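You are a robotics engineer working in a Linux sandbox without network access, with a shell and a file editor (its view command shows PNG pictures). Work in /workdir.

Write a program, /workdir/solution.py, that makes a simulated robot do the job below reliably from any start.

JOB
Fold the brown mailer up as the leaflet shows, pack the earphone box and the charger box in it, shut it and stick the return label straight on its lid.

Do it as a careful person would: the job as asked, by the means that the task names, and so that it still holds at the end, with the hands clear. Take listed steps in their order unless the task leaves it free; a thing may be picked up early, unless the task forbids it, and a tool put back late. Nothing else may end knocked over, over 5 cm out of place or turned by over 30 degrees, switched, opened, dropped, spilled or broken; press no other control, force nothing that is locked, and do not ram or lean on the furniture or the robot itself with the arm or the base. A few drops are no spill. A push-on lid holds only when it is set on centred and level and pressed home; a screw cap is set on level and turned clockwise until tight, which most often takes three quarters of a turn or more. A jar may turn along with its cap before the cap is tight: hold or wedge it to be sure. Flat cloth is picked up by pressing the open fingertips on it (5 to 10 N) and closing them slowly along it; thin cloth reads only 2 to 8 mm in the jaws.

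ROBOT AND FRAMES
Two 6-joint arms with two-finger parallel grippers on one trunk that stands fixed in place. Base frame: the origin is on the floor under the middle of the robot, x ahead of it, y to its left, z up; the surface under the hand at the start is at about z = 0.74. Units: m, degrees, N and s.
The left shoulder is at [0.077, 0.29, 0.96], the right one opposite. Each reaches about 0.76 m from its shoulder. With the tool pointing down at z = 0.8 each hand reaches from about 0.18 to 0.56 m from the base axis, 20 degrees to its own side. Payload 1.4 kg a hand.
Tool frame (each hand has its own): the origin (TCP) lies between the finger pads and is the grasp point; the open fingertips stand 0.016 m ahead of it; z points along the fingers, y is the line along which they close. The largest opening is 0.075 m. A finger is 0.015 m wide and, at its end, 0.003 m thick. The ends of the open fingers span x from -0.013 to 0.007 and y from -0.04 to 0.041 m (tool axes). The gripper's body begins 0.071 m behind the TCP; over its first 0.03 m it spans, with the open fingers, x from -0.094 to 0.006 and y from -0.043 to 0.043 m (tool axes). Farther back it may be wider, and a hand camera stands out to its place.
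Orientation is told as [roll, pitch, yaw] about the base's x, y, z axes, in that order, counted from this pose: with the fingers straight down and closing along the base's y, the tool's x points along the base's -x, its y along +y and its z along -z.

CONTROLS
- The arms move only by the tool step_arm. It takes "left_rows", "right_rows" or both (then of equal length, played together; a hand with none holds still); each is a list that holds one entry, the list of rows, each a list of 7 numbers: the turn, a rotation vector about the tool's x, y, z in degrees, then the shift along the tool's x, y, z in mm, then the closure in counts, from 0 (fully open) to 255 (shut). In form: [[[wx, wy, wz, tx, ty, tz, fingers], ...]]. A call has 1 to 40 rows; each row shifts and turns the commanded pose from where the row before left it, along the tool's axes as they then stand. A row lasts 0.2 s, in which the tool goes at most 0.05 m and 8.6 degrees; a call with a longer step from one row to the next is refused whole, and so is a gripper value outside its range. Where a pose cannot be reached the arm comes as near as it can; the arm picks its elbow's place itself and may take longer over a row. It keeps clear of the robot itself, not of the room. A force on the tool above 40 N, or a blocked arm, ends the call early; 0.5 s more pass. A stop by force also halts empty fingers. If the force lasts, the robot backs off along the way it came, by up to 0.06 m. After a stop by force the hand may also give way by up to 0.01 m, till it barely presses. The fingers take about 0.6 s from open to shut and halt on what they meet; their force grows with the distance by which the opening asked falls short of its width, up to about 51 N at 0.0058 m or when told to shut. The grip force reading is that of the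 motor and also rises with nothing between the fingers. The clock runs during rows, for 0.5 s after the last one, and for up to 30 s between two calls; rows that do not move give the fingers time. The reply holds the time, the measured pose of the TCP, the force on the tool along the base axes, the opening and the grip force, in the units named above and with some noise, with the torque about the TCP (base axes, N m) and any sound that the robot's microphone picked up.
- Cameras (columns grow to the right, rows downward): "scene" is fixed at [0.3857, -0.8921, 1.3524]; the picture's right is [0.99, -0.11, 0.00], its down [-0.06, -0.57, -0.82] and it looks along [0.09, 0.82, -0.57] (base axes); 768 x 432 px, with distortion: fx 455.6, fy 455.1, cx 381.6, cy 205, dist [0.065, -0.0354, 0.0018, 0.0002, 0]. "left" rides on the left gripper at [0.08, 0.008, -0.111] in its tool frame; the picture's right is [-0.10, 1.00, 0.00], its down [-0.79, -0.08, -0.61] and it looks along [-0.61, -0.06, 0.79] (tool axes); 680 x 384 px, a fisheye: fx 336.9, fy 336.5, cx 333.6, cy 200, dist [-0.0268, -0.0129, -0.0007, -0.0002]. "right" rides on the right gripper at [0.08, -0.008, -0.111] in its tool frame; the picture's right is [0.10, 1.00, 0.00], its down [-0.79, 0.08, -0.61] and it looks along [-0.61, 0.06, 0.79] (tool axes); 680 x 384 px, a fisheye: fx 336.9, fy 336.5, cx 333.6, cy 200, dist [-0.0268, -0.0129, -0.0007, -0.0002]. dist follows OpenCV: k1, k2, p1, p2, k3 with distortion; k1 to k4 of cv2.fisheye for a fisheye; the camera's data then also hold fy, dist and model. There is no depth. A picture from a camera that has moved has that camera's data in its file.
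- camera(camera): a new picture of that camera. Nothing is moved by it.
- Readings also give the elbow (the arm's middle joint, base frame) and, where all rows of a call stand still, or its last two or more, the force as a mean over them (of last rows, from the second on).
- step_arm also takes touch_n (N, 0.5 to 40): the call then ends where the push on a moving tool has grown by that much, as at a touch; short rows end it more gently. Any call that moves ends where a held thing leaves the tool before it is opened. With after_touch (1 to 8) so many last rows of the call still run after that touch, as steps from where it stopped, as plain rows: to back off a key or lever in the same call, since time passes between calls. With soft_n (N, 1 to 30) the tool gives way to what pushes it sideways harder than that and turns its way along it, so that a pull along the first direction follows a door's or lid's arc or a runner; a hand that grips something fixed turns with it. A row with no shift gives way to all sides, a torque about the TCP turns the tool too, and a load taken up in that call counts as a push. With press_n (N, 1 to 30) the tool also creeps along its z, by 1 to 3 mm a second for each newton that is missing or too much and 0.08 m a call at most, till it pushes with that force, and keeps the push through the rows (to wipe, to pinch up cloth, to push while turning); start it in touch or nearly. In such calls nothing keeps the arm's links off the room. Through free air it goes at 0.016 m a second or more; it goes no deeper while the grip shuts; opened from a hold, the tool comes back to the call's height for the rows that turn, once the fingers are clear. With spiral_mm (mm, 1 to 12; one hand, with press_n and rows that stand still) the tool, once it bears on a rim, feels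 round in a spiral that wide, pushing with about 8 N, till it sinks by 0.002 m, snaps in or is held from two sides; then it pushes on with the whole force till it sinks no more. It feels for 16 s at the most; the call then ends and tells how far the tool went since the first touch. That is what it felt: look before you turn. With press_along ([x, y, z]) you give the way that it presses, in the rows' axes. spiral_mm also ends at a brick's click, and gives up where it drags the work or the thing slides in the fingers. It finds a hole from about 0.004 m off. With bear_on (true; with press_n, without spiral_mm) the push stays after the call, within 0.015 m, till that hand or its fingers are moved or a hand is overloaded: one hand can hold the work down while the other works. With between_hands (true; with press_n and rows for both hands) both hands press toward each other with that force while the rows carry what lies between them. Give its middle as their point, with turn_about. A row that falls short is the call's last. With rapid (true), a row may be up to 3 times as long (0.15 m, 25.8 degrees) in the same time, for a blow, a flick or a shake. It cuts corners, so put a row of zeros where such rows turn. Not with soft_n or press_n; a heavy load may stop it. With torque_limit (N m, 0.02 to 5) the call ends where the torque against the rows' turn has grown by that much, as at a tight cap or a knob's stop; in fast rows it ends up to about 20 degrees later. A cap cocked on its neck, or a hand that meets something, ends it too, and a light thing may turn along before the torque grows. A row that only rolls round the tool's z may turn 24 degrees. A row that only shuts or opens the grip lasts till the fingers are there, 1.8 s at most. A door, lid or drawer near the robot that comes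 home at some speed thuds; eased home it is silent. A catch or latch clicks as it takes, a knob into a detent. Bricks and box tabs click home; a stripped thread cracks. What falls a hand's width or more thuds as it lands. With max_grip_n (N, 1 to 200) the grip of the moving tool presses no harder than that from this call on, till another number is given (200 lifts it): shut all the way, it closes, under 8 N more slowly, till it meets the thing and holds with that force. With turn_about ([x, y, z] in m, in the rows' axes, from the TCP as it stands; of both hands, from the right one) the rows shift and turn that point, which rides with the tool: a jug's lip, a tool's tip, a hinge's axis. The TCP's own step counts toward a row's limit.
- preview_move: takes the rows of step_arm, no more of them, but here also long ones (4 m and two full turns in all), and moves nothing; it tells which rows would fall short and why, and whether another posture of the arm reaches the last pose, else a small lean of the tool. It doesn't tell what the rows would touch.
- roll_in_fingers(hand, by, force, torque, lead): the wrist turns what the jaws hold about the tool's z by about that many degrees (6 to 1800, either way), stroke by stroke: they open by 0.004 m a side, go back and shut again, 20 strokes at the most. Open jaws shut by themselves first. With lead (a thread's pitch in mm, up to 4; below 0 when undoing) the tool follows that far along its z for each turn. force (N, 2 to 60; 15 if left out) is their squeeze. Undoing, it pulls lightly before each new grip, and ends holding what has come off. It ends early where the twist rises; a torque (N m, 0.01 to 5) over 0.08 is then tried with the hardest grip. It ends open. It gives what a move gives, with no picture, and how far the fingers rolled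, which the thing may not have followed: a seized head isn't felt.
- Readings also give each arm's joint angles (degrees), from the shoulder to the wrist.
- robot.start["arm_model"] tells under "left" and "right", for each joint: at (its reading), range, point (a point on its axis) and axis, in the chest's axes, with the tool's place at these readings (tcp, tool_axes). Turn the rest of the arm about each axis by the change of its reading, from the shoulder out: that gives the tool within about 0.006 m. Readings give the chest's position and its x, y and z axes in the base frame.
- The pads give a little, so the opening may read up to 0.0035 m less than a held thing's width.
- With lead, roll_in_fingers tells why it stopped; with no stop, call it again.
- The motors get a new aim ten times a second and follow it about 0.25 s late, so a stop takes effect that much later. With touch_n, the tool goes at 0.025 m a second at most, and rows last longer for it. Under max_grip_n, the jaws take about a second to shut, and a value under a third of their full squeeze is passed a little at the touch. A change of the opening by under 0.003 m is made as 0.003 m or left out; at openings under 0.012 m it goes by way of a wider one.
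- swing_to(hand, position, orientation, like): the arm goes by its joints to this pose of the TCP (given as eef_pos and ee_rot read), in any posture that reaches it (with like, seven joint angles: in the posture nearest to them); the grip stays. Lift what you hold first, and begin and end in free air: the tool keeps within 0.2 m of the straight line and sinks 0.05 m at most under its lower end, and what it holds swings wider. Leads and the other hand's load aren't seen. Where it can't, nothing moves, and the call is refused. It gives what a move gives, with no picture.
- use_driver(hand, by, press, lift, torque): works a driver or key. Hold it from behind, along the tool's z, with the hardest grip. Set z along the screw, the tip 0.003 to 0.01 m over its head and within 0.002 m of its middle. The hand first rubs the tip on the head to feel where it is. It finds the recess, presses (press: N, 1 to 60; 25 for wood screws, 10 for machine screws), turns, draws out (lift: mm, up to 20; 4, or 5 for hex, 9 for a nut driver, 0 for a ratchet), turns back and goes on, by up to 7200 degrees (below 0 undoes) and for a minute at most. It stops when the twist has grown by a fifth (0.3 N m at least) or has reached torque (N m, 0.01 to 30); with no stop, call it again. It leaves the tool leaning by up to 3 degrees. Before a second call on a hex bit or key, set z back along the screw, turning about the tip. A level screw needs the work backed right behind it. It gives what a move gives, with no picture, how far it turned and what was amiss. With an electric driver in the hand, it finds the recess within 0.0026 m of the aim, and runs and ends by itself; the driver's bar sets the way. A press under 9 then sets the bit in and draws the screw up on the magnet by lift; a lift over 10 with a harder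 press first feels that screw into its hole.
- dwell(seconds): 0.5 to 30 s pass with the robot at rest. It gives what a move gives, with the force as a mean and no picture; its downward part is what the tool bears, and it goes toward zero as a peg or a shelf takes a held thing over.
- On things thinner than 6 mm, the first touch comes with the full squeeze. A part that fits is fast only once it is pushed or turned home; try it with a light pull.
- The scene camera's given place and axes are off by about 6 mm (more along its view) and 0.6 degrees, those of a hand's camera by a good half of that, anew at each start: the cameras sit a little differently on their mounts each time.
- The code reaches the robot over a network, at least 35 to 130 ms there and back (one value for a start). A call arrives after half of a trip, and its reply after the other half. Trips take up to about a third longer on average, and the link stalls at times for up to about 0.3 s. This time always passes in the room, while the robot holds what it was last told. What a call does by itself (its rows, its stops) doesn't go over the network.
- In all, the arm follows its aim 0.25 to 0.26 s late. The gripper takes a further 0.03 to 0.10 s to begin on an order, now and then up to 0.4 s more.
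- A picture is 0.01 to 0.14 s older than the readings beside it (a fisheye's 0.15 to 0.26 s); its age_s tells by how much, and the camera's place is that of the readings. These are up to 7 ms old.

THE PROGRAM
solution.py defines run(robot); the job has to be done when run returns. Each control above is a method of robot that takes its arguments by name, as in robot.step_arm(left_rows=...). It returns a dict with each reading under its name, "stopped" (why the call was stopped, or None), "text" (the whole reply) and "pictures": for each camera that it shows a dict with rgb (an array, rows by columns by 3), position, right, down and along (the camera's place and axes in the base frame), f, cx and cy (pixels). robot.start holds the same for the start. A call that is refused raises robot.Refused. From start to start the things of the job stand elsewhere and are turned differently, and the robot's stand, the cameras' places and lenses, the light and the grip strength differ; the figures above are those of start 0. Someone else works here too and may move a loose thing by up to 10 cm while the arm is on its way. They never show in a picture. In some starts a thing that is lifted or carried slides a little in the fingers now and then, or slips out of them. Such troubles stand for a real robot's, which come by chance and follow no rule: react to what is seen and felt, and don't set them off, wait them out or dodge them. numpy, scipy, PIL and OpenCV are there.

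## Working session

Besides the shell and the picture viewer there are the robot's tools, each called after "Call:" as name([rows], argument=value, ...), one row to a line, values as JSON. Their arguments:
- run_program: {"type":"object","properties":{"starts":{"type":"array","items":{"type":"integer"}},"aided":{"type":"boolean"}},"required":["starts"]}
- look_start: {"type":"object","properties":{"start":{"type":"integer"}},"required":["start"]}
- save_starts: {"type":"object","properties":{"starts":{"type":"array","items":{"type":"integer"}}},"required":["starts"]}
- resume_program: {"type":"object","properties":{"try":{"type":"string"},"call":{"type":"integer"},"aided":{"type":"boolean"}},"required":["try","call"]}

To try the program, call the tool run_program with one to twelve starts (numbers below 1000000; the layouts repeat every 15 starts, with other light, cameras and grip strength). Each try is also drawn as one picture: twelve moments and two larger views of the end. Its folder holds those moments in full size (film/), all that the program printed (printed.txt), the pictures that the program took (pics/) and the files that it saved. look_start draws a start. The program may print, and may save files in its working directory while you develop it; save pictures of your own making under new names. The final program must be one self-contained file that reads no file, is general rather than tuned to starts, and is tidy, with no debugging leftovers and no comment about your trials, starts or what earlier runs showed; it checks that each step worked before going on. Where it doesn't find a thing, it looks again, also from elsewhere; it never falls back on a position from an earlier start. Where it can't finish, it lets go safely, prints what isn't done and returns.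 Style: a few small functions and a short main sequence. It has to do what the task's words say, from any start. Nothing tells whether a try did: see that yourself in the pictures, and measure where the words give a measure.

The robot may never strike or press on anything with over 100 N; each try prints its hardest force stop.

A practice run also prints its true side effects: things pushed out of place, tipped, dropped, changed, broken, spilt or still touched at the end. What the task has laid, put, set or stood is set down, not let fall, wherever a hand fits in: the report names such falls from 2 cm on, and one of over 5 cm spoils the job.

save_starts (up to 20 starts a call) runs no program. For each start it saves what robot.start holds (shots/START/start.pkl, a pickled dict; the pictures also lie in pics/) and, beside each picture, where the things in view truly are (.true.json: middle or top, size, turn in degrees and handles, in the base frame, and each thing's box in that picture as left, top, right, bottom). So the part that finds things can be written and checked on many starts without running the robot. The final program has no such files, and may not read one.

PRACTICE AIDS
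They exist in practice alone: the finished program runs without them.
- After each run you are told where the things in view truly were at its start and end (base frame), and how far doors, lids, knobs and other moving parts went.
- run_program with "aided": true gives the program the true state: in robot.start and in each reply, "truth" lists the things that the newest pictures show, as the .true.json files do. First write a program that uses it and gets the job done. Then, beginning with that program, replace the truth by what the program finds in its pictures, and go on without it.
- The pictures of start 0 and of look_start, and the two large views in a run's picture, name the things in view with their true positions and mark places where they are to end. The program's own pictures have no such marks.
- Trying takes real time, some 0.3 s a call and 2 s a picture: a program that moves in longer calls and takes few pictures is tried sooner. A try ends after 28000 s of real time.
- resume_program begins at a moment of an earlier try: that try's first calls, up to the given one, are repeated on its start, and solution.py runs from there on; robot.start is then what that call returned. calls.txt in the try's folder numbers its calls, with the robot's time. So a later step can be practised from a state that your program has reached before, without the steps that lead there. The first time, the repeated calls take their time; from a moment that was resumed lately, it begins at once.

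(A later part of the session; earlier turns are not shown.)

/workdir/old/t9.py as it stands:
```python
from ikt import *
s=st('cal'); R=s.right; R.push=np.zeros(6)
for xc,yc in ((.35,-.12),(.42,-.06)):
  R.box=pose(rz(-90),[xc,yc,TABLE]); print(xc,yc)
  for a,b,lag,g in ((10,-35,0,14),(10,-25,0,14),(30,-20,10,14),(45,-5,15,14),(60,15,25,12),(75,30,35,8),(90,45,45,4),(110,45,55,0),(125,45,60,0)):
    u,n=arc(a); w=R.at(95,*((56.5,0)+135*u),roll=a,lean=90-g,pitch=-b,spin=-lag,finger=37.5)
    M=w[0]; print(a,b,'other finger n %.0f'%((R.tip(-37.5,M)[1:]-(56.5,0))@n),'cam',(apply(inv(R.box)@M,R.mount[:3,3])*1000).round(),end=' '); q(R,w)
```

```bash
cd /workdir && cat job.py main.py dev.py
```

```text
import contextlib
import re
from see import *

# ---------------------------------------------------------------- moving and looking
FAST = dict(speed=45, spin=8)
WIDE = dict(slide=(20, 5), reaches=(40, 30, 20, 12, 8, 5, 4, 4))
FREE = np.zeros(6)


class Hand(Arm):
    """An arm that works at the mailer. In the places given to it, +X is the mailer's side that is its own.

    A waypoint is a pose of the tool with the force and torque that it is to push with there."""

    def __init__(self, start, side):
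        super().__init__(start, side)
        self.flip = np.diag([-self.sign, 1, 1.])
        self.box, self.shift = np.eye(4), np.zeros(3)

    def at(self, x, y, z, yaw=0, pitch=0, lean=0, finger=0, push=(0, 0, 0), twist=(0, 0, 0), roll=0, spin=0, box=None):
        """A waypoint: a fingertip at (x, y, z) mm, the wrist pitched toward the camera and leaning outward."""
        R = rx(roll) @ rz(yaw) @ ry(lean) @ rx(pitch) @ rz(spin) @ NATURAL
        p = (np.array([x, y, z]) - R @ (6.5, -finger, 16)) * MM
        torque = np.cross(R @ (6.5, -finger, 0) * MM, push) + twist
        box = self.box if box is None else box
        M, B = pose(self.flip @ R @ np.diag([1, -self.sign, 1]), self.flip @ p), box[:3, :3] @ self.flip
        return box @ M, np.r_[B @ push, -self.sign * B @ torque]

    def over(self, place, z, push=(0, 0, 0), pitch=0):
        """A waypoint z mm over a place on the table, with the tool tilted as far as the reach asks."""
        x, y = place[:2] - self.points[0, :2]
        pitch = max(pitch, np.interp(np.hypot(x, y), [.3, .45, .66], [0, 15, 45]))
        box = on_table(*place[:2], np.degrees(np.arctan2(y, x)) - 90)
        return self.at(0, 0, z, pitch=pitch, push=self.flip @ box[:3, :3].T @ push, box=box)

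    def tip(self, finger=0, M=None):
        M = self.now if M is None else M
        return self.flip @ apply(inv(self.box) @ M, (.0065, self.sign * finger * MM, .016)) / MM

    def route(self, waypoints, speed, spin):
        steps, (A, a) = [], (self.goal, self.push)
        for B, b in waypoints:
            count = int(np.ceil(max(np.linalg.norm(B[:3, 3] - A[:3, 3]) / MM / speed, np.linalg.norm(b - a) / 4,
                                    np.degrees(np.linalg.norm(turn_of(B @ inv(A)))) / spin, 1)))
            steps += [(blend(A, B, t), a + (b - a) * t) for t in np.arange(1, count + 1) / count]
            A, a = B, b
        return steps

    def home(self):
        aside = max(.33, self.sign * self.box[1, 3] + .28)
        return pose(ry(-10) @ DOWN, (.31, self.sign * aside, .97)), FREE

    def stay(self):
        return self.goal, self.push

    def lifted(self, z):
        """The waypoint straight over the present one, with the fingertips at least z mm high."""
        return raised(self.stay(), max(0, z - self.tip()[2]))

    def shifted(self, x, y, z):
        return pose(p=self.box[:3, :3] @ self.flip @ (x, y, z) * MM) @ self.goal, FREE


def on_table(x, y, yaw):
    return pose(rz(yaw), (x, y, TABLE))


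def raised(waypoint, by):
    return pose(p=(0, 0, by * MM)) @ waypoint[0], FREE


def counts(opening):
    return int(round(SHUT * (1 - min(opening, 75) / 75)))


def arc(angle):
    """The unit vectors along and across a panel that is folded by this angle: (outward, up) each."""
    c, s = np.cos(np.radians(angle)), np.sin(np.radians(angle))
    return np.array([c, s]), np.array([-s, c])


def require(condition, trouble):
    if not condition:
        raise Failed(trouble)


class Job:
    """The robot, and what it knows of the table and of the mailer's pose and creases."""

    def __init__(self, robot):
        self.robot, self.site = robot, Site()
        self.hands = self.left, self.right = Hand(robot.start, 'left'), Hand(robot.start, 'right')
        self.white = {name: table_colour(picture) for name, picture in robot.start['pictures'].items()}
        self.box, self.angles, self.done, self.heard, self.carried = np.eye(4), {}, set(), '', None

    def call(self, name, **arguments):
        reply = getattr(self.robot, name)(**arguments)
        self.reply = reply  #dev
        self.heard += ''.join(re.findall('heard: .*', reply['text']))
        for hand in self.hands:
            hand.read(reply)
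        return reply

    def move(self, paths, speed=30, spin=5., **options):
        """Takes each hand along its waypoints, together."""
        steps = {hand: hand.route(waypoints, speed, spin) for hand, waypoints in paths.items()}
        count, done = max(map(len, steps.values())), 0
        while done < count:
            rows, belongs, before = {hand: [] for hand in steps}, [], [dict(vars(hand)) for hand in self.hands]
            try:
                while done < count and len(belongs) < 34:
                    moves = {hand: hand.advance(*path[min(done, len(path) - 1)]) for hand, path in steps.items()}
                    self.worst = max(self.worst, *(hand.shortfall for hand in steps))  #dev
                    require(all(hand.shortfall < .04 for hand in steps), 'a place is out of reach')
                    parts = 1 + int(max(max(np.linalg.norm(S[:3, 3]) / .048, np.linalg.norm(turn_of(S)) / .145) for S in moves.values()))
                    belongs += [done] * parts
                    done += 1
                    for hand, S in moves.items():
                        rows[hand] += hand.rows(S, parts)
                reply = self.call('step_arm', **{hand.side + '_rows': [r] for hand, r in rows.items()}, **options)
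            except (Failed, self.robot.Refused) as refusal:
                for hand, state in zip(self.hands, before):
                    vars(hand).update(state)
                raise Failed(str(refusal)) from None
            if reply['stopped']:
                for hand in self.hands:
                    steps.setdefault(hand, [hand.stay()])
                    hand.take_up()
                require('left the tool' in reply['text'], 'a move was stopped')
                done = belongs[int(re.search(r'stopped in row (\d+)', reply['text'])[1]) - 1] if 'stopped in row' in reply['text'] else done - 1
            elif 'out of reach' in reply['text']:
                for hand in steps:
                    if hand.side + ' hand out of reach' in reply['text']:
                        hand.guess_aim()

    def go(self, hand, *waypoints, grip=None, **options):
        if grip is not None:
            hand.grip = grip
        self.move({hand: waypoints}, **options)

    def insist(self, hand, waypoints, holder=None, **options):
        """Goes from waypoint to waypoint; the arms stiffen by as much as they are off their places."""
        if holder:
            holder.extra, holder.wanted = holder.extra + holder.wanted - holder.q, holder.q
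        for waypoint in waypoints:
            self.move({hand: [waypoint], **({holder: [holder.stay()]} if holder else {})}, **options)
            for h in filter(None, (hand, holder)):
                h.extra = np.clip(h.extra + .7 * (h.wanted - h.q), -EFFORT, EFFORT)

    def relax(self):
        self.left.extra, self.right.extra = np.zeros((2, 6))

    def swing(self, hand, q):
        """Takes the arm through free air to these joint angles; its commanded pose is then known anew."""
        M = hand.fk(q)
        self.call('swing_to', hand=hand.side, position=M[:3, 3].tolist(), like=np.insert(np.degrees(q), 2, 0).tolist(),
                  orientation=Rotation.from_matrix(M[:3, :3] @ DOWN).as_euler('xyz', degrees=True).tolist())
        hand.take_up()
        hand.aim, hand.wanted, hand.unsure = M, q, False

    def picture(self, name):
        """A new picture, in colours relative to the table's, with the camera's pose."""
        picture, hand = self.robot.camera(camera=name)['pictures'][name], getattr(self, name, None)
        rgb, camera = picture['rgb'] / self.white[name], camera_pose(picture)
        if hand:
            camera = hand.now @ hand.mount
            rgb[hidden(picture, hand)] = np.nan
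        return {**picture, 'raw': picture['rgb'], 'rgb': rgb, 'pose': camera}

    def view(self, hand):
        """A picture from a hand that has come to rest."""
        for _ in range(4):
            before = hand.reading
            self.go(hand, hand.stay())
            if np.linalg.norm((hand.reading - before)[:3, 3]) < 1.5 * MM:
                break
        if not hand.push.any() and not hand.extra.any() and (hand.unsure or np.linalg.norm((hand.now - hand.goal)[:3, 3]) > 9 * MM):
            self.tell(hand, 'DESYNC')  #dev
            with contextlib.suppress(self.robot.Refused):
                self.swing(hand, hand.wanted)
        return self.picture(hand.side)

    def place(self, box):
        """Takes the mailer to lie there, and carries over what each hand had found of its own error."""
        for hand in self.hands:
            hand.box = box @ inv(self.box) @ hand.box
        self.box = box

    def look(self, hand, loose=None, slide=(2, 1), reaches=(16, 10, 6, 4, 4)):
        """Finds the mailer anew, as this hand has to reach for it, and measures the loose creases.

        Each loose crease comes with the degrees that it may be off, or with the angles about which it may stand."""
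        picture, loose = self.view(hand), loose or {}
        choices = {name: angles for name, angles in loose.items() if isinstance(angles, tuple)}
        loose = {**loose, **dict.fromkeys(choices, 8)}

        def fit(box, angles):
            return (box, *track(picture, inv(box) @ picture['pose'], angles, loose, (3, .8), slide, reaches))

        def better(*fits):
            return max(fits, key=lambda f: f[4] * f[5])

        best = fit(self.box, {**self.angles, **{name: angles[0] for name, angles in choices.items()}})
        for name, angles in choices.items():
            best = better(best, *[fit(self.box, {**best[3], name: angle}) for angle in angles[1:]])
        if best[5] < .4 and slide == WIDE['slide']:
            other = fit(find_mailer(picture, best[3], self.box)[1], best[3])
            self.note('second guess', best[4:], other[4:], other[0][:2, 3] / MM, heading(other[0]))  #dev
            best = other if other[4] > 1.5 * best[4] and other[5] > .4 else best
        box, seen, slid, angles, count, share = best
        self.fit = count, share  #dev
        if count < 40 or share < .28:
            return False
        self.place(box @ slid)
        R, tip = self.box[:3, :3], apply(hand.now, (0, 0, .016))
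        hand.box = pose(R, tip - R @ apply(seen @ inv(picture['pose']), tip))
        self.angles = angles
        return True

    def sight(self, hand, *waypoints, loose=None, grip=None):
        """Goes to a place near the mailer and finds the mailer from there; follows it if it has moved."""
        self.go(hand, *waypoints, grip=grip, speed=38, spin=7)
        for _ in range(3):
            local = inv(hand.box) @ hand.goal
            require(self.look(hand, loose, **WIDE), 'the mailer is not to be seen')
            if np.linalg.norm((hand.box @ local - hand.goal)[:3, 3]) < 18 * MM:
                return
            self.go(hand, (hand.box @ local, FREE))

    def outline(self):
        """Points on the mailer's edges as it is now folded, in its own frame."""
        return carry(self.angles, OWNER, RIM)[::2]
from ops import *

# ---------------------------------------------------------------- the job
STEPS = [('find the blank', calibrate), ('find the other things', survey), ('lay the blank out', lay_out),
         ('crease the back wall', pry, 'back'), ('crease the front wall', pry, 'front'),
         ('stand the front wall up', fold_front), ('stand the back wall up', fold_back),
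         ('turn the right ears in', fold_ears, 'right'), ('turn the left ears in', fold_ears, 'left'),
         ('fold the left side', fold_left_side), ('fold the right side', fold_right_side), ('bring the mailer round', bring_round),
         ('pack the earphone box', pack, 'earphone box'), ('pack the charger box', pack, 'charger box'),
         ('fold the flap', fold_flap), ('fold the wings', fold_wings), ('shut the lid', shut_lid),
         ('take the label', take_label), ('stick the label on', stick_label)]


def retreat(job):
    """Sets down what is carried, lets go, and draws the hands back the way their fingers point."""
    job.relax()
    with contextlib.suppress(Failed):
        if job.carried:
            hand, (name, place, grasp) = job.left, job.carried
            job.go(hand, hand.lifted(100), on_box(hand, place, grasp, 100))
            set_down(job, hand, name, lambda z, down: on_box(hand, place, grasp, z, down))
    job.carried = None
    for hand in job.hands:
        with contextlib.suppress(Failed):
            here = hand.now
            job.go(hand, (here, FREE))
            job.go(hand, (here, FREE), (here, FREE), grip=counts(hand.opening / MM + 14), max_grip_n=200)
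            job.go(hand, raised((here @ pose(p=(0, 0, -.07)), FREE), 25), speed=15)
            job.go(hand, hand.lifted(170), hand.home(), grip=OPEN)


def attempt(job, step, *arguments):
    """Does a step, and begins it anew from a safe place if it fails; gives the last trouble, or None."""
    for _ in range(job.tries):  #dev
        try:
            step(job, *arguments)
            return None
        except Failed as failure:
            trouble = str(failure)
            job.failed(trouble)  #dev
            retreat(job)
    return trouble


def run(robot):
    job = Job(robot)
    for number, (what, *step) in enumerate(STEPS):
        trouble = attempt(job, *step)
        if trouble:
            print(f'Stopped, as {trouble}. Not done:', ', '.join(what for what, *_ in STEPS[number:]))
            return
# development helpers (never part of the final program)
import pickle, os, time, glob, sys, traceback
from main import *
import main
def fmt(): np.set_printoptions(precision=1, suppress=True, linewidth=250)
def things(r): return {t['name']: t for t in r.get('truth', [])}
NAMES={'front wall':'front','back wall':'back','lid':'lid','tuck flap':'flap'}
def short(n):
    n=n.replace('brown mailer ','')
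    return NAMES.get(n) or n.replace(' wall top',' top').replace(' wall','').replace('lid wing','wing')
def brief(n): return n.replace('right ','R').replace('left ','L').replace(' ear','e')
LOG=[None]
def log(*a):
    if LOG[0]: return print(*a)
    with open('log.txt','a') as f: print(*a,file=f)
class Dev(Job):
    calls=0; last=0; true={}; truth={}; pic=None; worst=0; tries=3; aided=True; fit=(0,0)
    def call(s, name, **kw):
        s.calls += 1; r = Job.call(s,name,**kw)
        odd = [l[:200] for l in r['text'].split('\n') if not l.startswith(('left_', 'right_', 'chest', 't:','stops so far')) and 'joints allow a turn' not in l and l.strip()]
        if odd: log('  NOTE', s.calls, r['t'], odd)
        s.last=s.calls
        return r
    def picture(s,name):
        robot=s.robot
        class Tap:
            def camera(**kw):
                s.calls+=1; r=robot.camera(**kw); s.truth=things(r); s.true={**s.true,**{short(n):t['now'] for n,t in s.truth.items() if 'now' in t}}; return r
        s.robot=Tap
        try: s.pic=Job.picture(s,name)
        finally: s.robot=robot
        p={k:v for k,v in s.pic.items() if k not in('rgb','raw')}; h=getattr(s,name,None)
        pickle.dump(dict(p,t=s.reply['t'],white=s.white[name],name=name,truth=s.truth,box=s.box,hbox=h and h.box,angles=dict(s.angles),opening=h and h.opening,mount=h and h.mount,jpg=cv2.imencode('.jpg',s.pic['raw'][...,::-1],[1,95])[1]),open('shot_%04d.pkl'%s.calls,'wb'))
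        return s.pic
    def move(s,paths,**kw):
        s.worst=0
        try: Job.move(s,paths,**kw)
        finally:
            if s.worst>.002: log('  IK SHORT',s.calls,round(s.worst*1000,1),[(h.side[0],np.degrees(h.wanted).round()) for h in paths])
    def dump(s,tag):
        robot,pic,r=s.robot,s.pic,s.reply; s.robot=s.pic=s.reply=None
        try:
            for f in ('/workdir/state/%s.pkl' % key(r),'state_%04d.pkl'%s.calls): pickle.dump(s, open(f, 'wb'))
        finally: s.robot,s.pic,s.reply=robot,pic,r
        log('==',tag,'resume at',s.last,'t',r['t'])
    def failed(s,trouble):
        log('!! FAILED',s.calls,trouble,[f.name+':%d'%f.lineno for f in traceback.extract_tb(sys.exc_info()[2])][1:])
        s.ang('failed',('scene','left','right')); s.dump('failure')
    def note(s,*a): log(' ',s.calls,*a)
    def where(s):
        m=s.truth.get('brown mailer') or s.truth.get('brown mailer inside')
        return 'true %s %s'%(np.array(m['centre'][:2])*1000,m['yaw']) if m else ''
    def whereis(s,name):
        t=s.truth.get('return label' if name=='label' else name)
        return 'is %s yaw %s tilt %s z %s'%(np.array(t['centre'])*1000,t['yaw'],t.get('tilt'),t.get('foot_top_z')) if t else ''
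    def look(s,hand,loose=None,**kw):
        old=hand.tip(); ok=Job.look(s,hand,loose,**kw)
        log('look',s.calls,hand.side[0],'' if ok else 'BAD',s.fit[0],'%.2f'%s.fit[1],'d',hand.tip()-old,'box',(s.box[:2,3]*1000).round(),'%.0f'%heading(s.box),s.where(),' '.join('%s %.0f(%s)'%(brief(k),s.angles.get(k,0),'%.0f'%s.true.get(k,-99) if k in map(short,s.truth) else '?') for k in loose or {}))
        import tt; cv2.imwrite('look_%04d.jpg'%s.calls,tt.draw(s.pic,inv(hand.box)@hand.now@hand.mount,s.angles))
        return ok
    def tell(s, hand, tag='', finger=0):
        log('%-8s' % tag, s.calls, hand.side[0], 'tip', hand.tip(finger), 'goal', hand.tip(finger,hand.goal), 'F', hand.flip@hand.box[:3, :3].T @ hand.force, 'op %.1f' % (hand.opening * 1000))
    def ang(s, tag='', cams=('scene',)):
        if not s.aided: return
        T = {}
        for c in cams: s.picture(c); T.update(s.truth)
        m = T.get('brown mailer', {}); fresh={short(n) for n in T}
        old=getattr(s,'shown',{}); at=(m.get('centre'), m.get('yaw'), m.get('tilt')); log('  ANG', tag, s.calls, at if at!=old.get('at') and m else '', ' '.join('%s=%.0f' % (brief(n), a) for n, a in sorted(s.true.items()) if n in fresh and abs(a-old.get(n,0)) > 1.5)); s.shown={**old,'at':at,**{n:a for n,a in s.true.items() if n in fresh and abs(a-old.get(n,0))>1.5}}
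        s.truth=T
        return T
def key(r): return '%.1f_%.4f_%.4f' % (r['t'], r['left_eef_pos'][0], r['right_eef_pos'][1])
def begin(robot,cls=Dev):
    fmt(); cv2.setNumThreads(1)
    if robot.start['t'] == 0: s=cls(robot); s.reply=robot.start
    else:
        me = np.array(key(robot.start).split('_'), float)
        f = min(glob.glob('/workdir/state/*.pkl'), key=lambda f: np.abs((np.array(f.split('/')[-1][:-4].split('_'), float) - me) * [.001, 1, 1]).sum())
        log('resume', f, me); s = pickle.load(open(f, 'rb')); s.robot = robot; s.left.read(robot.start); s.right.read(robot.start); s.reply=robot.start; s.calls=s.last
    s.aided='truth' in robot.start
    return s
def steps(s,last=None,tries=3):
    s.tries=tries
    for what,*step in STEPS:
        if what not in s.done:
            t0=time.process_time()
            try: trouble=attempt(s,*step)
            except Exception: log(traceback.format_exc()); print('crash in',what); return
            if trouble: log('GAVE UP',what,trouble); print('gave up:',what,trouble); return
            s.done.add(what); s.dump('DONE %s (cpu %.0f)'%(what,time.process_time()-t0))
        if what==last: return
    log('ALL DONE')
def shot(f):
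    p=pickle.load(open(f,'rb')); p['raw']=cv2.imdecode(p['jpg'],1)[...,::-1].copy(); p['rgb']=p['raw']/p['white']
    if p['mount'] is not None:
        class A: opening=p['opening']; mount=p['mount']
        p['rgb'][hidden(p,A)]=np.nan
    return p
```

```bash
cd /workdir && cat plan.py mock.py mocks.sh
```

```text
from job import *

# ---------------------------------------------------------------- getting to know the table
SIGHTS = [(70, -20, 170, 0, 20, 10), (150, 0, 110, 0, 0, 35), (130, 130, 120, 0, 25, 30), (110, 60, 110, 90, 0, 0), (10, -10, 110, -20, 25, 0),
          (90, 40, 170, 90, 60, 0), (130, 20, 110, 0, 10, -20), (50, -30, 110, 90, 20, 25), (120, 0, 130, 45, 10, 0),
          (90, -30, 110, -35, 30, 25), (130, 0, 120, 70, 40, 0), (40, 0, 120, 20, 35, 20), (180, -20, 110, -10, 5, 0)]
OVERVIEWS = [('right', 250, 400, 210, 0, 15), ('right', 330, 380, 220, 90, 10), ('left', 300, 380, 230, 90, 10), ('left', 120, 400, 200, 0, 15),
             ('left', 0, 460, 190, -25, 30), ('left', 200, 480, 190, 0, 25), ('left', 120, 290, 230, 0, 0), ('left', 220, 300, 180, 60, 0)]
EDGES = {'near': (180, (.08, .33), [0]), 'left': (90, (.2, .55), [0]), 'right': (-90, (.22, .55), [0]), 'leaflet': (0, (.1, .45), range(-21, 22, 3))}
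SURE = {'earphone box': .6, 'charger box': .55, 'label': .38}


def fit_arms(job, sightings):
    """Fits the arms' joint offsets, their cameras' mounts and the blank's place to the sightings."""
    mounts = [pose(p=hand.shift) @ hand.given_mount for hand in job.hands]

    def miss(x):
        box, out = nudge(job.box, (x[24], x[25], 0, 0, 0, x[26])), []
        for hand, q, seen in sightings:
            i = job.hands.index(hand)
            E = inv(box @ seen) @ hand.fk(q + x[12 * i:12 * i + 6]) @ nudge(mounts[i], x[12 * i + 6:12 * i + 12])
            out += [*(apply(E, (0, 0, .15)) - (0, 0, .15)) / MM, *np.degrees(turn_of(E)) * 3]
        return np.r_[out, x / np.r_[([.04] * 6 + [.0005] * 3 + [.005] * 3) * 2, .01, .01, .02]]

    fit = least_squares(miss, np.r_[job.left.offset, FREE, job.right.offset, np.zeros(9)], loss='soft_l1', f_scale=2, x_scale=.01, ftol=1e-3)
    for i, hand in enumerate(job.hands):
        hand.offset, hand.mount = fit.x[12 * i:12 * i + 6], nudge(mounts[i], fit.x[12 * i + 6:12 * i + 12])
    job.place(nudge(job.box, (fit.x[24], fit.x[25], 0, 0, 0, fit.x[26])))
    return np.abs(fit.fun[:-27].reshape(-1, 6)).max(1)


def calibrate(job):
    """Finds the flat blank, and learns from many views of it where the hands and their cameras truly are."""
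    found = [find_mailer(job.picture('scene'), {})]
    job.move({hand: [hand.home()] for hand in job.hands}, **FAST)
    for name in ('scene', 'right', 'left'):
        if max(score for score, _ in found) < .7:
            found.append(find_mailer(job.picture(name), {}))
    score, box = max(found, key=lambda f: f[0])
    require(score > .3, 'the blank is not to be seen')
    job.place(box)
    sightings, (x, y, _) = [], apply(box, (0, .05, 0))
    for hand, span in ((job.right, (-.24, -.1)), (job.left, (-.1, -.04))):
        pictures, middle = [], on_table(np.clip(x - .05, .37, .41), np.clip(y, *span), -90)
        for waypoint in [w for w in (hand.at(*sight, box=middle) for sight in SIGHTS) if hand.room(w[0]) > 0][:9]:
            job.go(hand, waypoint, **FAST)
            picture, first = job.view(hand), not any(h is hand for h, *_ in sightings)
            blank = find_mailer(picture, {}, job.box)[1] if first else job.box
            seen, _, _, count, share = track(picture, inv(blank) @ picture['pose'], {}, {}, (20, 4), (1, 1), (40, 30, 30, 20, 12, 8, 5, 4, 4))
            pictures.append(picture)
            if count > 80 and share > .5:
                sightings.append((hand, hand.q + hand.bias(hand.q) - hand.offset, seen))
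                if first:
                    fit_arms(job, sightings)
        hand.shift = mount_shift(pictures, hand)
        job.go(hand, hand.home(), **FAST)
        job.note('sights', hand.side, len(pictures), sum(h is hand for h, *_ in sightings), hand.shift / MM)  #dev
        require(sum(h is hand for h, *_ in sightings) >= 4, 'the blank was seen too seldom')
    misses = fit_arms(job, sightings)
    job.note('calibrated', misses, job.box[:2, 3] / MM, heading(job.box), job.where(), *(np.degrees(h.offset) for h in job.hands))  #dev
    require(np.sort(misses)[-2] < 7, 'the views of the blank disagree')


def survey(job):
    """Finds the small boxes, the label, the leaflet's foot and the table's edges."""
    pictures, best, site = [], {}, job.site
    for side, *view in OVERVIEWS:
        hand = getattr(job, side)
        job.move({h: [hand.at(*view, box=on_table(0, 0, -90)) if h is hand else h.home()] for h in job.hands}, **FAST)
        pictures.append(job.view(hand))
        if side == 'left':
            for name in SURE:
                best[name] = max(best.get(name, (0, None)), find(pictures[-1], name), key=lambda f: f[0])
        if len(pictures) >= 4 and all(best[name][0] > SURE[name] + .1 for name in SURE):
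            break
    job.go(hand, hand.home(), **FAST)
    for name, (score, place) in best.items():
        require(score > SURE[name], f'the {name} is not to be seen')
        site.things[name] = place
    pictures.append(job.picture('scene'))
    for name, (outward, span, turns) in EDGES.items():
        edge = find_edge(pictures[:-1], outward, span, turns)
        edge = find_edge(pictures, outward, span, turns) if edge is None else edge
        site.edges[name] = on_table(.47, -.1, outward) @ pose(p=(np.mean(span), 0, 0)) if edge is None else edge
        job.note(name, '%.2f' % find_edge.top, site.edges[name][:2, 3] / MM, heading(site.edges[name]))  #dev
    job.note('things', [(n, '%.2f' % s, p[:2, 3] / MM, round(heading(p))) for n, (s, p) in best.items()])  #dev


# ---------------------------------------------------------------- choosing where to work

def lack(margins, wanted):
    """The cost of keeping less than the wanted margin, by the smallest along the last axis."""
    return np.maximum(wanted - margins.min(-1), 0) ** 2


def spread(poses, points):
    """The points, carried by each of the poses."""
    return points @ poses[..., :3, :3].swapaxes(-1, -2) + poses[..., None, :3, 3]


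def swept(work):
    """The points, in the mailer's frame, through which the hands pass low down in this work."""
    points = []
    for hand, waypoints in work:
        poses = [inv(hand.box) @ M for M, _ in waypoints]
        points += [apply(blend(A, B, t), hand_points()) for A, B in zip(poses, poses[1:] + poses[-1:]) for t in (0, .5)]
    points = np.concatenate(points)
    return points[np.unique(np.floor(points / .02), axis=0, return_index=True)[1]]


def best_pose(job, work, outline, bearing, liked, boxes=()):
    """The pose of the mailer that suits this work best; and by how much (mm) its present pose falls short of that."""
    def local(hand, M, push):
        M, B = liked @ inv(hand.box) @ M, (liked @ inv(hand.box))[:3, :3]
        if push.any():
            q = hand.ik(M, hand.q0)[0]
            M = hand.fk(q + hand.deflection(q, np.r_[B @ push[:3], B @ push[3:]], (0, 0, .016)))
        return inv(liked) @ M

    tools = [(hand, np.array([local(hand, *waypoint) for waypoint in waypoints])) for hand, waypoints in work]
    points = swept(work)
    points = points[(points[:, 2] < .15) & (np.hypot(*points[:, :2].T) > .06)]

    def cost(poses):
        room = np.concatenate([hand.room(poses[:, None] @ M) for hand, M in tools], 1)
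        clear, support = job.site.clearance(spread(poses, points), boxes), job.site.support(spread(poses, bearing))
        free = job.site.clearance(spread(poses, outline), boxes)
        best_pose.parts = room, clear.min(1), support.min(1), free.min(1)  #dev
        return lack(room, 14) + lack(clear, 16) + 6 * lack(free, 8) + 2 * lack(support, 14)

    options = []
    for yaw in range(-135, -59, 5):
        poses = np.array([on_table(x, y, yaw) for x in np.arange(.32, .47, .01) for y in np.arange(-.32, .03, .02)])
        costs = cost(poses) + (((poses - liked)[:, :2, 3] / .02) ** 2).sum(1) + ((yaw - heading(liked)) / 5) ** 2
        options.append((costs.min(), poses[costs.argmin()]))
    best = min(options, key=lambda option: option[0])[1]
    present, least = np.sqrt(cost(np.array([job.box, best])))
    job.note('best pose', best[:2, 3] / MM, round(heading(best)), 'cost %.0f now %.0f' % (least, present), 'room %.0f @%d clear %.0f support %.0f free %.0f' % (best_pose.parts[0][1].min(), best_pose.parts[0][1].argmin(), *(p[1] for p in best_pose.parts[1:])))  #dev
    return best, present - least


def slide_path(job, target):
    """Poses that take the flat blank to the target, clear of the feeder and the leaflet and without tipping off the table."""
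    middle = np.array([0, .05, 0])
    start, end, turning = apply(job.box, middle), apply(target, middle), wrap(heading(target) - heading(job.box))
    options = []
    for turning in {turning, turning - 360 * np.sign(turning) * (abs(turning) > 150)}:
        for bulge in [(x, y, 0) for x in np.arange(-.12, .13, .02) for y in np.arange(-.16, .09, .02)]:
            t = np.linspace(0, 1, 25)
            places = start + np.outer(t, end - start) + np.outer(np.sin(np.pi * t), bulge)
            path = np.array([pose(rz(heading(job.box) + turning * k), p) @ pose(p=-middle) for k, p in zip(t, places)])
            points = spread(path, RIM[::6])
            cost = lack(job.site.clearance(points), 22) + lack(points[..., 0] / MM, 130) + lack(job.site.support(places[:, None]), 80)
            cost += lack(job.site.clearance(points, BOXES), 22) / 10
            options.append((cost.mean() + np.linalg.norm(bulge) / MM / 4 + abs(turning) / 10, path))
    return min(options, key=lambda option: option[0])[1]


def slide_spots(job, poses, spots):
    """The two spots at which the hands can best press on the mailer while it goes through these poses."""
    clouds, costs = {}, {}
    for hand in job.hands:
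        places = spread(poses, spots).swapaxes(0, 1)
        tools = np.array([[hand.over(p, 3)[0] for p in path] for path in places])
        clouds[hand] = spread(tools, hand_points(0))
        costs[hand] = lack(hand.room(tools), 14) + lack(job.site.support(places), 25) + lack(job.site.clearance(clouds[hand]).min(-1), 15)

    def cost(pair):
        a, b = clouds[job.left][pair[0]], clouds[job.right][pair[1]]
        gaps = np.linalg.norm(a[:, :, None] - b[:, None], axis=-1).ravel() / MM
        apart = (a[:, 0, 1] - b[:, 0, 1]) / MM
        return costs[job.left][pair[0]] + costs[job.right][pair[1]] + lack(gaps, 75) + lack(apart, 260) / 100

    pair = min(np.ndindex(len(spots), len(spots)), key=cost)
    job.note('spots', spots[list(pair), :2].ravel() / MM, 'cost %.0f' % cost(pair) ** .5)  #dev
    return dict(zip(job.hands, spots[list(pair)]))


def slide(job, path, spots, force=7):
    """Presses a fingertip of each hand on the card and slides the mailer along the path, stroke by stroke."""
    def distance(A, B):
        return np.linalg.norm(apply(A, spots) - apply(B, spots), axis=1).max() / MM

    for hand in job.hands:
        hand.grip = SHUT
    for _ in range(12):
        if distance(job.box, path[-1]) < 12:
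            return
        ahead = path[np.argmin([distance(job.box, P) for P in path]):]
        goal = [P for i, P in enumerate(ahead) if i == 0 or distance(job.box, P) < 170 and abs(wrap(heading(P) - heading(job.box))) < 38][-1]
        chosen = slide_spots(job, np.array([blend(job.box, goal, t) for t in (0, .5, 1)]), spots)
        job.move({h: [h.lifted(110), h.over(apply(job.box, chosen[h]), 110)] for h in job.hands}, max_grip_n=200, **FAST)
        job.move({h: [h.over(apply(job.box, chosen[h]), z, (0, 0, -f)) for z, f in ((25, 0), (14, 0), (8, 0), (3, 1), (3, 4), (3, force))]
                  for h in job.hands}, speed=35, spin=7)
        for _ in range(3):
            start = job.box
            held = {h: apply(inv(start) @ h.goal, (.0065, 0, .016)) for h in job.hands}
            tracks = {h: [apply(blend(start, goal, t), held[h]) for t in np.linspace(0, 1, 7)] for h in job.hands}
            job.move({h: [h.over(b, 3, .55 * force * unit(b - a + 1e-9) - (0, 0, force)) for a, b in zip(tracks[h], tracks[h][1:])]
                      + [h.over(tracks[h][-1], 3, (0, 0, -force))] for h in job.hands}, speed=15)
            job.place(blend(start, goal, .85))
            job.note('stroke to', goal[:2, 3] / MM, round(heading(goal)))  #dev
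            seen = job.look(job.right, **WIDE) or job.look(job.left, **WIDE)
            if not seen or distance(goal, path[-1]) > 1 or not 7 < distance(job.box, goal) < 40:
                break
        job.move({h: [h.shifted(0, 0, 0), h.shifted(0, 0, 110)] for h in job.hands})
        require(seen or job.look(job.right, **WIDE), 'the mailer was lost from sight')
    raise Failed('the mailer does not slide')


# ---------------------------------------------------------------- the small boxes
PACKING = (0, 25)
GRASPS = [(yaw, pitch) for yaw in (0, 180) for pitch in (-15, 0, 12, 25, 38)]
HARD = 220


def on_box(hand, place, grasp, z, down=0, x=0, y=0):
    """The waypoint of a grip on a small box's long sides; the grasp is the tool's yaw and pitch."""
    yaw, pitch = grasp
    back = 14 * np.cos(np.radians(yaw))
    return hand.at(x, y - back, z + .22 * max(0, -pitch), yaw, pitch, push=(0, 0, -down), box=place)


def others(job, name):
    return [other for other in BOXES if other != name and other not in job.done]


def grasp_cost(job, name, places, grasp):
    """How badly this grasp of the left hand suits a small box at each of these places."""
    tools = places[:, None] @ np.array([on_box(job.left, np.eye(4), grasp, z)[0] for z in (3, 60, 110)])
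    points = spread(tools, hand_points(BOXES[name][0] + 16)).reshape(len(places), -1, 3)
    clear = job.site.clearance(points, others(job, name))
    if job.angles:
        clear = np.min([clear, *(outside(job.box, points, *block) for block in (((-97, -60, -99), (97, 60, 72)), ((-140, 52, 70), (140, 62, 240))))], 0)
    return 2 * lack(job.left.room(tools), 8) + 3 * lack(clear, 8)


def place_cost(job, name, places, avoid):
    """How badly each of these places suits a small box that is to keep clear of these points."""
    rim = spread(places, np.array([(x, y, 0) for x in (-.5, 0, .5) for y in (-.5, -.17, .17, .5)]) * BOXES[name] * MM)
    gaps = cKDTree(np.r_[avoid, apply(job.box, job.outline())][:, :2]).query(rim[..., :2])[0] / MM
    return lack(gaps, 30) + 10 * (lack(gaps, 15) + lack(job.site.clearance(rim, others(job, name)), 12) + lack(job.site.support(rim), 10))


def find_again(job, hand, name):
    """Finds a small box or the label near where it was, from where the hand is; tells how far (mm) it has moved."""
    was = job.site.things[name]
    score, place = find(job.view(hand), name, (was[:2, 3] - .18, was[:2, 3] + .18))
    job.note('find', name, '%.2f' % score, place[:2, 3] / MM, round(heading(place)), job.whereis(name))  #dev
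    if score < SURE[name]:
        return None
    if abs(wrap(heading(place) - heading(was))) > 90:
        place = place @ pose(rz(180))
    job.site.things[name] = place
    return np.linalg.norm(apply(place, rectangle(.05, .08)) - apply(was, rectangle(.05, .08)), axis=1).max() / MM


def search(job, hand, name):
    """Looks for a small box or the label all over the table."""
    for _, *view in OVERVIEWS[2:]:
        job.go(hand, hand.lifted(200), hand.at(*view, box=on_table(0, 0, -90)), grip=OPEN, **FAST)
        score, place = find(job.view(hand), name)
        if score > SURE[name] + .08:
            job.site.things[name] = place
            return
    raise Failed(f'the {name} is not to be seen')


def take_box(job, hand, name, grasp):
    """Picks a small box up; False if it is not where it was thought to be or is not held."""
    things, width = job.site.things, BOXES[name][0]
    job.go(hand, hand.lifted(130), hand.over(things[name][:3, 3], 150), *[on_box(hand, things[name], grasp, z) for z in (130, 45)], grip=OPEN, **FAST)
    for _ in range(3):
        moved = find_again(job, hand, name)
        if moved is None:
            search(job, hand, name)
        if moved is None or moved > 30:
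            return False
        if moved < 5 and hand.tip()[2] < 36:
            break
        job.go(hand, on_box(hand, things[name], grasp, 30))
    job.go(hand, *[on_box(hand, things[name], grasp, z) for z in (28, 28, 8, 3, 3)], grip=counts(width + 16), speed=15)
    job.go(hand, *[hand.stay()] * 3, grip=SHUT, max_grip_n=25)
    job.tell(hand, 'gripped')  #dev
    if abs(hand.opening / MM - width) < 5:
        job.carried = name, things[name], grasp
        return True
    job.go(hand, hand.stay(), raised(hand.stay(), 100), grip=OPEN)
    return False


def set_down(job, hand, name, at, floor=0):
    """Lowers a small box by the waypoints at(z, down), lets it go and rises."""
    job.go(hand, *[at(floor + z, down) for z, down in ((22, 0), (9, 0), (3, 1), (3, 3))], speed=18)
    held, job.carried = abs(hand.opening / MM - BOXES[name][0]) < 6, None
    job.tell(hand, 'set down')  #dev
    job.go(hand, *[at(floor + 3, 0)] * 2, grip=counts(BOXES[name][0] + 7), max_grip_n=200)
    job.go(hand, at(floor + 28, 0), at(110, 0), speed=18)
    return held


def drag(job, name):
    """Drags a small box by a fingertip on its top to where it can be gripped."""
    hand, here, top = job.left, job.site.things[name], BOXES[name][2]
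    shifts = np.array([pose(p=(x, y, 0)) for x in np.arange(-.12, .13, .02) for y in np.arange(-.12, .13, .02)])
    places, halfway = shifts @ here, (shifts + np.eye(4)) / 2 @ here
    cost = np.min([grasp_cost(job, name, places, grasp) for grasp in GRASPS], 0) + np.linalg.norm(shifts[:, :2, 3], axis=1) / MM
    cost += place_cost(job, name, places, np.zeros((0, 3))) + place_cost(job, name, halfway, np.zeros((0, 3))) / 4
    shift = shifts[cost.argmin()]
    job.note('drag', name, shift[:2, 3] / MM, 'cost %.0f' % cost.min() ** .5)  #dev
    job.go(hand, hand.lifted(130), hand.over(here[:3, 3], 130), hand.over(here[:3, 3], 70), grip=SHUT, max_grip_n=200, **FAST)
    if (find_again(job, hand, name) or 0) < 30:
        start, end = job.site.things[name][:3, 3], (shift @ job.site.things[name])[:3, 3]
        job.go(hand, *[hand.over(start, top + z, (0, 0, -f)) for z, f in ((22, 0), (10, 0), (0, 1), (0, 5))], speed=18)
        job.go(hand, hand.over(end, top, 2.5 * unit(end - start + 1e-9) - (0, 0, 5)), hand.over(end, top, (0, 0, -5)), hand.over(end, top), speed=12)
        job.site.things[name] = shift @ job.site.things[name]
    job.go(hand, hand.lifted(90), grip=OPEN)
    find_again(job, hand, name)


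def park(job, name, avoid):
    """Sets a small box down clear of these points, where the left hand can take it up for packing."""
    hand, things = job.left, job.site.things
    for _ in range(5):
        taking = {grasp: grasp_cost(job, name, things[name][None], grasp)[0] for grasp in GRASPS}
        if min(taking.values()) > HARD:
            drag(job, name)
            continue
        places = np.array([on_table(x, y, yaw) for x in np.arange(.22, .62, .02) for y in np.arange(-.1, .36, .02) for yaw in range(-170, -9, 20)])
        cost = place_cost(job, name, places, avoid) + np.linalg.norm((places - things[name])[:, :3, 3], axis=1) / MM / 10
        places, cost = places[np.argsort(cost)[:400]], np.sort(cost)[:400]
        packing = np.min([grasp_cost(job, name, places @ pose(rz(yaw)), PACKING) for yaw in (0, 180)], 0)
        cost += packing if job.angles else np.minimum(packing, 100)
        places, cost = np.r_[places, places @ pose(rz(180))], np.r_[cost, cost]
        cost += 1e4 * (places[:, :2, 0] @ things[name][:2, 0] < -.3)
        totals = {grasp: cost + grasp_cost(job, name, places, grasp) + taking[grasp] + abs(grasp[1] - 12) / 5 for grasp in GRASPS if taking[grasp] <= HARD}
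        grasp = min(totals, key=lambda grasp: totals[grasp].min())
        target = places[totals[grasp].argmin()]
        job.note('park', name, grasp, target[:2, 3] / MM, round(heading(target)), 'cost %.0f' % totals[grasp].min() ** .5)  #dev
        if take_box(job, hand, name, grasp):
            job.go(hand, *[on_box(hand, P, grasp, z) for P, z in ((things[name], 15), (things[name], 95), (target, 95))], speed=30)
            things[name] = target
            if set_down(job, hand, name, lambda z, down: on_box(hand, target, grasp, z, down)):
                return
            search(job, hand, name)
    raise Failed(f'the {name} could not be moved')
# kinematic stand-in for smoke tests: the world is what the job believes
import os; os.environ['OMP_NUM_THREADS']=os.environ['OPENBLAS_NUM_THREADS']='1'
from t9 import *
import dev, inspect
class Mock:
    class Refused(Exception): pass
    def __init__(m,i):
        m.world=offline(i); m.start=dict(m.world.robot.start); m.t=0; m.op={'left':75,'right':75}; m.job=None; m.near={}
    def callers(m): return [f.name for f in traceback.extract_stack()]
    def reply(m,text=''):
        r={'t':m.t,'text':text,'stopped':None}
        for h in m.job.hands:
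            M=h.fk(h.wanted); s=h.side
            r.update({s+'_eef_pos':M[:3,3],s+'_ee_rot':Rotation.from_matrix(M[:3,:3]@DOWN).as_euler('xyz',degrees=True),s+'_joint angles':np.insert(np.degrees(h.wanted),2,0),s+'_opening':m.op[s]*MM,s+'_contact_force':np.zeros(3),s+'_ft_torque':np.zeros(3)})
        return r
    def step_arm(m,**kw):
        c=m.callers()
        for s in m.op:
            if s+'_rows' in kw:
                rows=kw[s+'_rows'][0]; assert 0<len(rows)<=40; g=rows[-1][6]; assert isinstance(g,int) and 0<=g<=255
                w={'pry':63,'take_box':48,'pack':48,'park':48,'latch_side':9,'grip_side':9,'fold_left_side':9,'fold_right_side':9,'bring_round':9,'fold_wing':5.4,'hold_lid':2,'take_lid':2,'fold_flap':2,'fold_wings':2}
                m.op[s]=max(75*(1-g/255),([w[k] for k in c[::-1] if k in w]+[0])[0]*(g==255))
        m.t+=.5+.2*len(rows)
        return m.reply('heard: click, click' if 'latch_side' in c else '')
    def swing_to(m,**kw): return m.reply()
    def camera(m,camera):
        j=m.job; p=dict(m.start['pictures'][camera]); h=getattr(j,camera,None); C=h.now@h.given_mount if h else camera_pose(p)
        known='find the other things' in j.done; w=j if known else m.world; E=m.world.site.edges
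        im=np.full(p['rgb'].shape,.6,np.float32)
        def poly(P,col):
            P=np.array(P); P=np.concatenate([np.linspace(a,b,12) for a,b in zip(P,np.roll(P,-1,0))])
            cv2.fillPoly(im,[np.rint(project(p,C,P)*8).clip(-1e5,1e5).astype(np.int32)],col,cv2.LINE_8,3)
        x0,y1,y0,x1=E['near'][0,3],E['left'][1,3],E['right'][1,3],E['leaflet'][0,3]
        poly([(x0,y0,TABLE),(x1,y0,TABLE),(x1,y1,TABLE),(x0,y1,TABLE)],(1,1,1)); poly([(x1,y0,TABLE),(x1+.1,y0,TABLE+.2),(x1+.1,y1,TABLE+.2),(x1,y1,TABLE)],(1.3,1.25,1.1))
        A=dict(w.angles); f=[x for x in traceback.extract_stack() if x.name in('pry','fold_flap','shut_lid') and '(' in x.line.split('loose')[-1] and 'loose' in x.line]
        if f: A.update({'pry':{'front' if 'back' in j.angles else 'back':16},'fold_flap':{'flap':66},'shut_lid':{'lid':91}}[f[0].name])
        for n,M in fold(A).items():
            for z in (0,1.5,3): poly(apply(w.box@M,np.c_[PANELS[n][3],[z]*len(PANELS[n][3])]*MM),(.8,.62,.45))
        T=dict(w.site.things)
        if 'pack' in m.callers() and 'take_box' not in m.callers():
            n=[n for n in SLOTS if n not in j.done][0]; T[n]=j.left.now@inv(on_box(j.left,np.eye(4),PACKING,3)[0]) if j.carried else j.box@pose(p=(-SLOTS[n]*MM,0,.003))
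        for n,col in zip(BOXES,((.15,.6,.6),(1,.45,.15))):
            for z in np.linspace(0,BOXES[n][2],8): poly(apply(T[n],rectangle(*BOXES[n][:2],z)*MM),col)
        F=T['label']
        for z in np.linspace(0,74,12)*(C[2,3]>.87 or 'label' in str(m.callers())): poly(apply(F,(rectangle(120,118,z)+(0,40,0))*MM),(.2,.2,.2))
        if 'stick_label' in m.callers(): F=label_spot(j.right)@pose(p=(0,0,-.005))
        poly(apply(F,rectangle(60,85,75)*MM),(1.2,1.2,1.2))
        for y in range(-30,31,15): poly(apply(F,(rectangle(44,3,75)+(0,y,0))*MM),(.1,.1,.1))
        p['rgb']=(im*j.white[camera]).clip(0,255).astype(np.uint8)
        return {'pictures':{camera:p}}
def watch(m,j):
    # reports how near the hands come to each other and to the things
    adv=Arm.advance
    def advance(h,M,push):
        S=adv(h,M,push); o=j.left if h is j.right else j.right; c=[f for f in m.callers() if f not in('advance','move','go','sight','insist','<dictcomp>','callers','view','look')][-1]
        P=apply(M,hand_points(75*(1-h.grip/255)))
        checks={'hand':cKDTree(P).query(apply(o.goal,hand_points(75*(1-o.grip/255))))[0].min()/MM-35,'room':h.room(M)+3,'site':m.world.site.clearance(P[(P[:,2]<.95)]).min()-3 if (P[:,2]<.95).any() and 'label' not in c else 9}
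        for k,v in checks.items():
            if v<0: m.near[c,h.side[0],k]=min(m.near.get((c,h.side[0],k),0),round(float(v)))
        return S
    Hand.advance=advance
if __name__=='__main__':
    os.makedirs('/tmp/mock',exist_ok=True)
    for i in map(int,sys.argv[1:]):
        os.chdir('/workdir'); LOG[0]=None; m=Mock(i); os.chdir('/tmp/mock'); open('log.txt','w'); t0=time.time()
        j=m.job=Dev(m); j.aided=False; j.reply=m.start; Dev.dump=lambda s,tag: log('==',tag,s.reply['t']); import plan; plan.mount_shift=lambda *a: np.zeros(3)
        watch(m,j); steps(j,tries=1); os.rename('log.txt','log%d.txt'%i)
        print(i,'t %.0f calls %d real %.0f'%(m.t,j.calls,time.time()-t0),' '.join('%s/%s/%s%d'%(*k,v) for k,v in m.near.items()))
sed 's#/tmp/mock#/tmp/mock2#g' mock.py > mock2.py
timeout 570 python3 mock.py $1 > /tmp/m1.txt 2>&1 &
timeout 570 python3 mock2.py $2 > /tmp/m2.txt 2>&1; wait; cp /tmp/mock2/log[0-9]*.txt /tmp/mock/; rm /tmp/mock2/log*; cat /tmp/m1.txt /tmp/m2.txt | cut -c1-330
```

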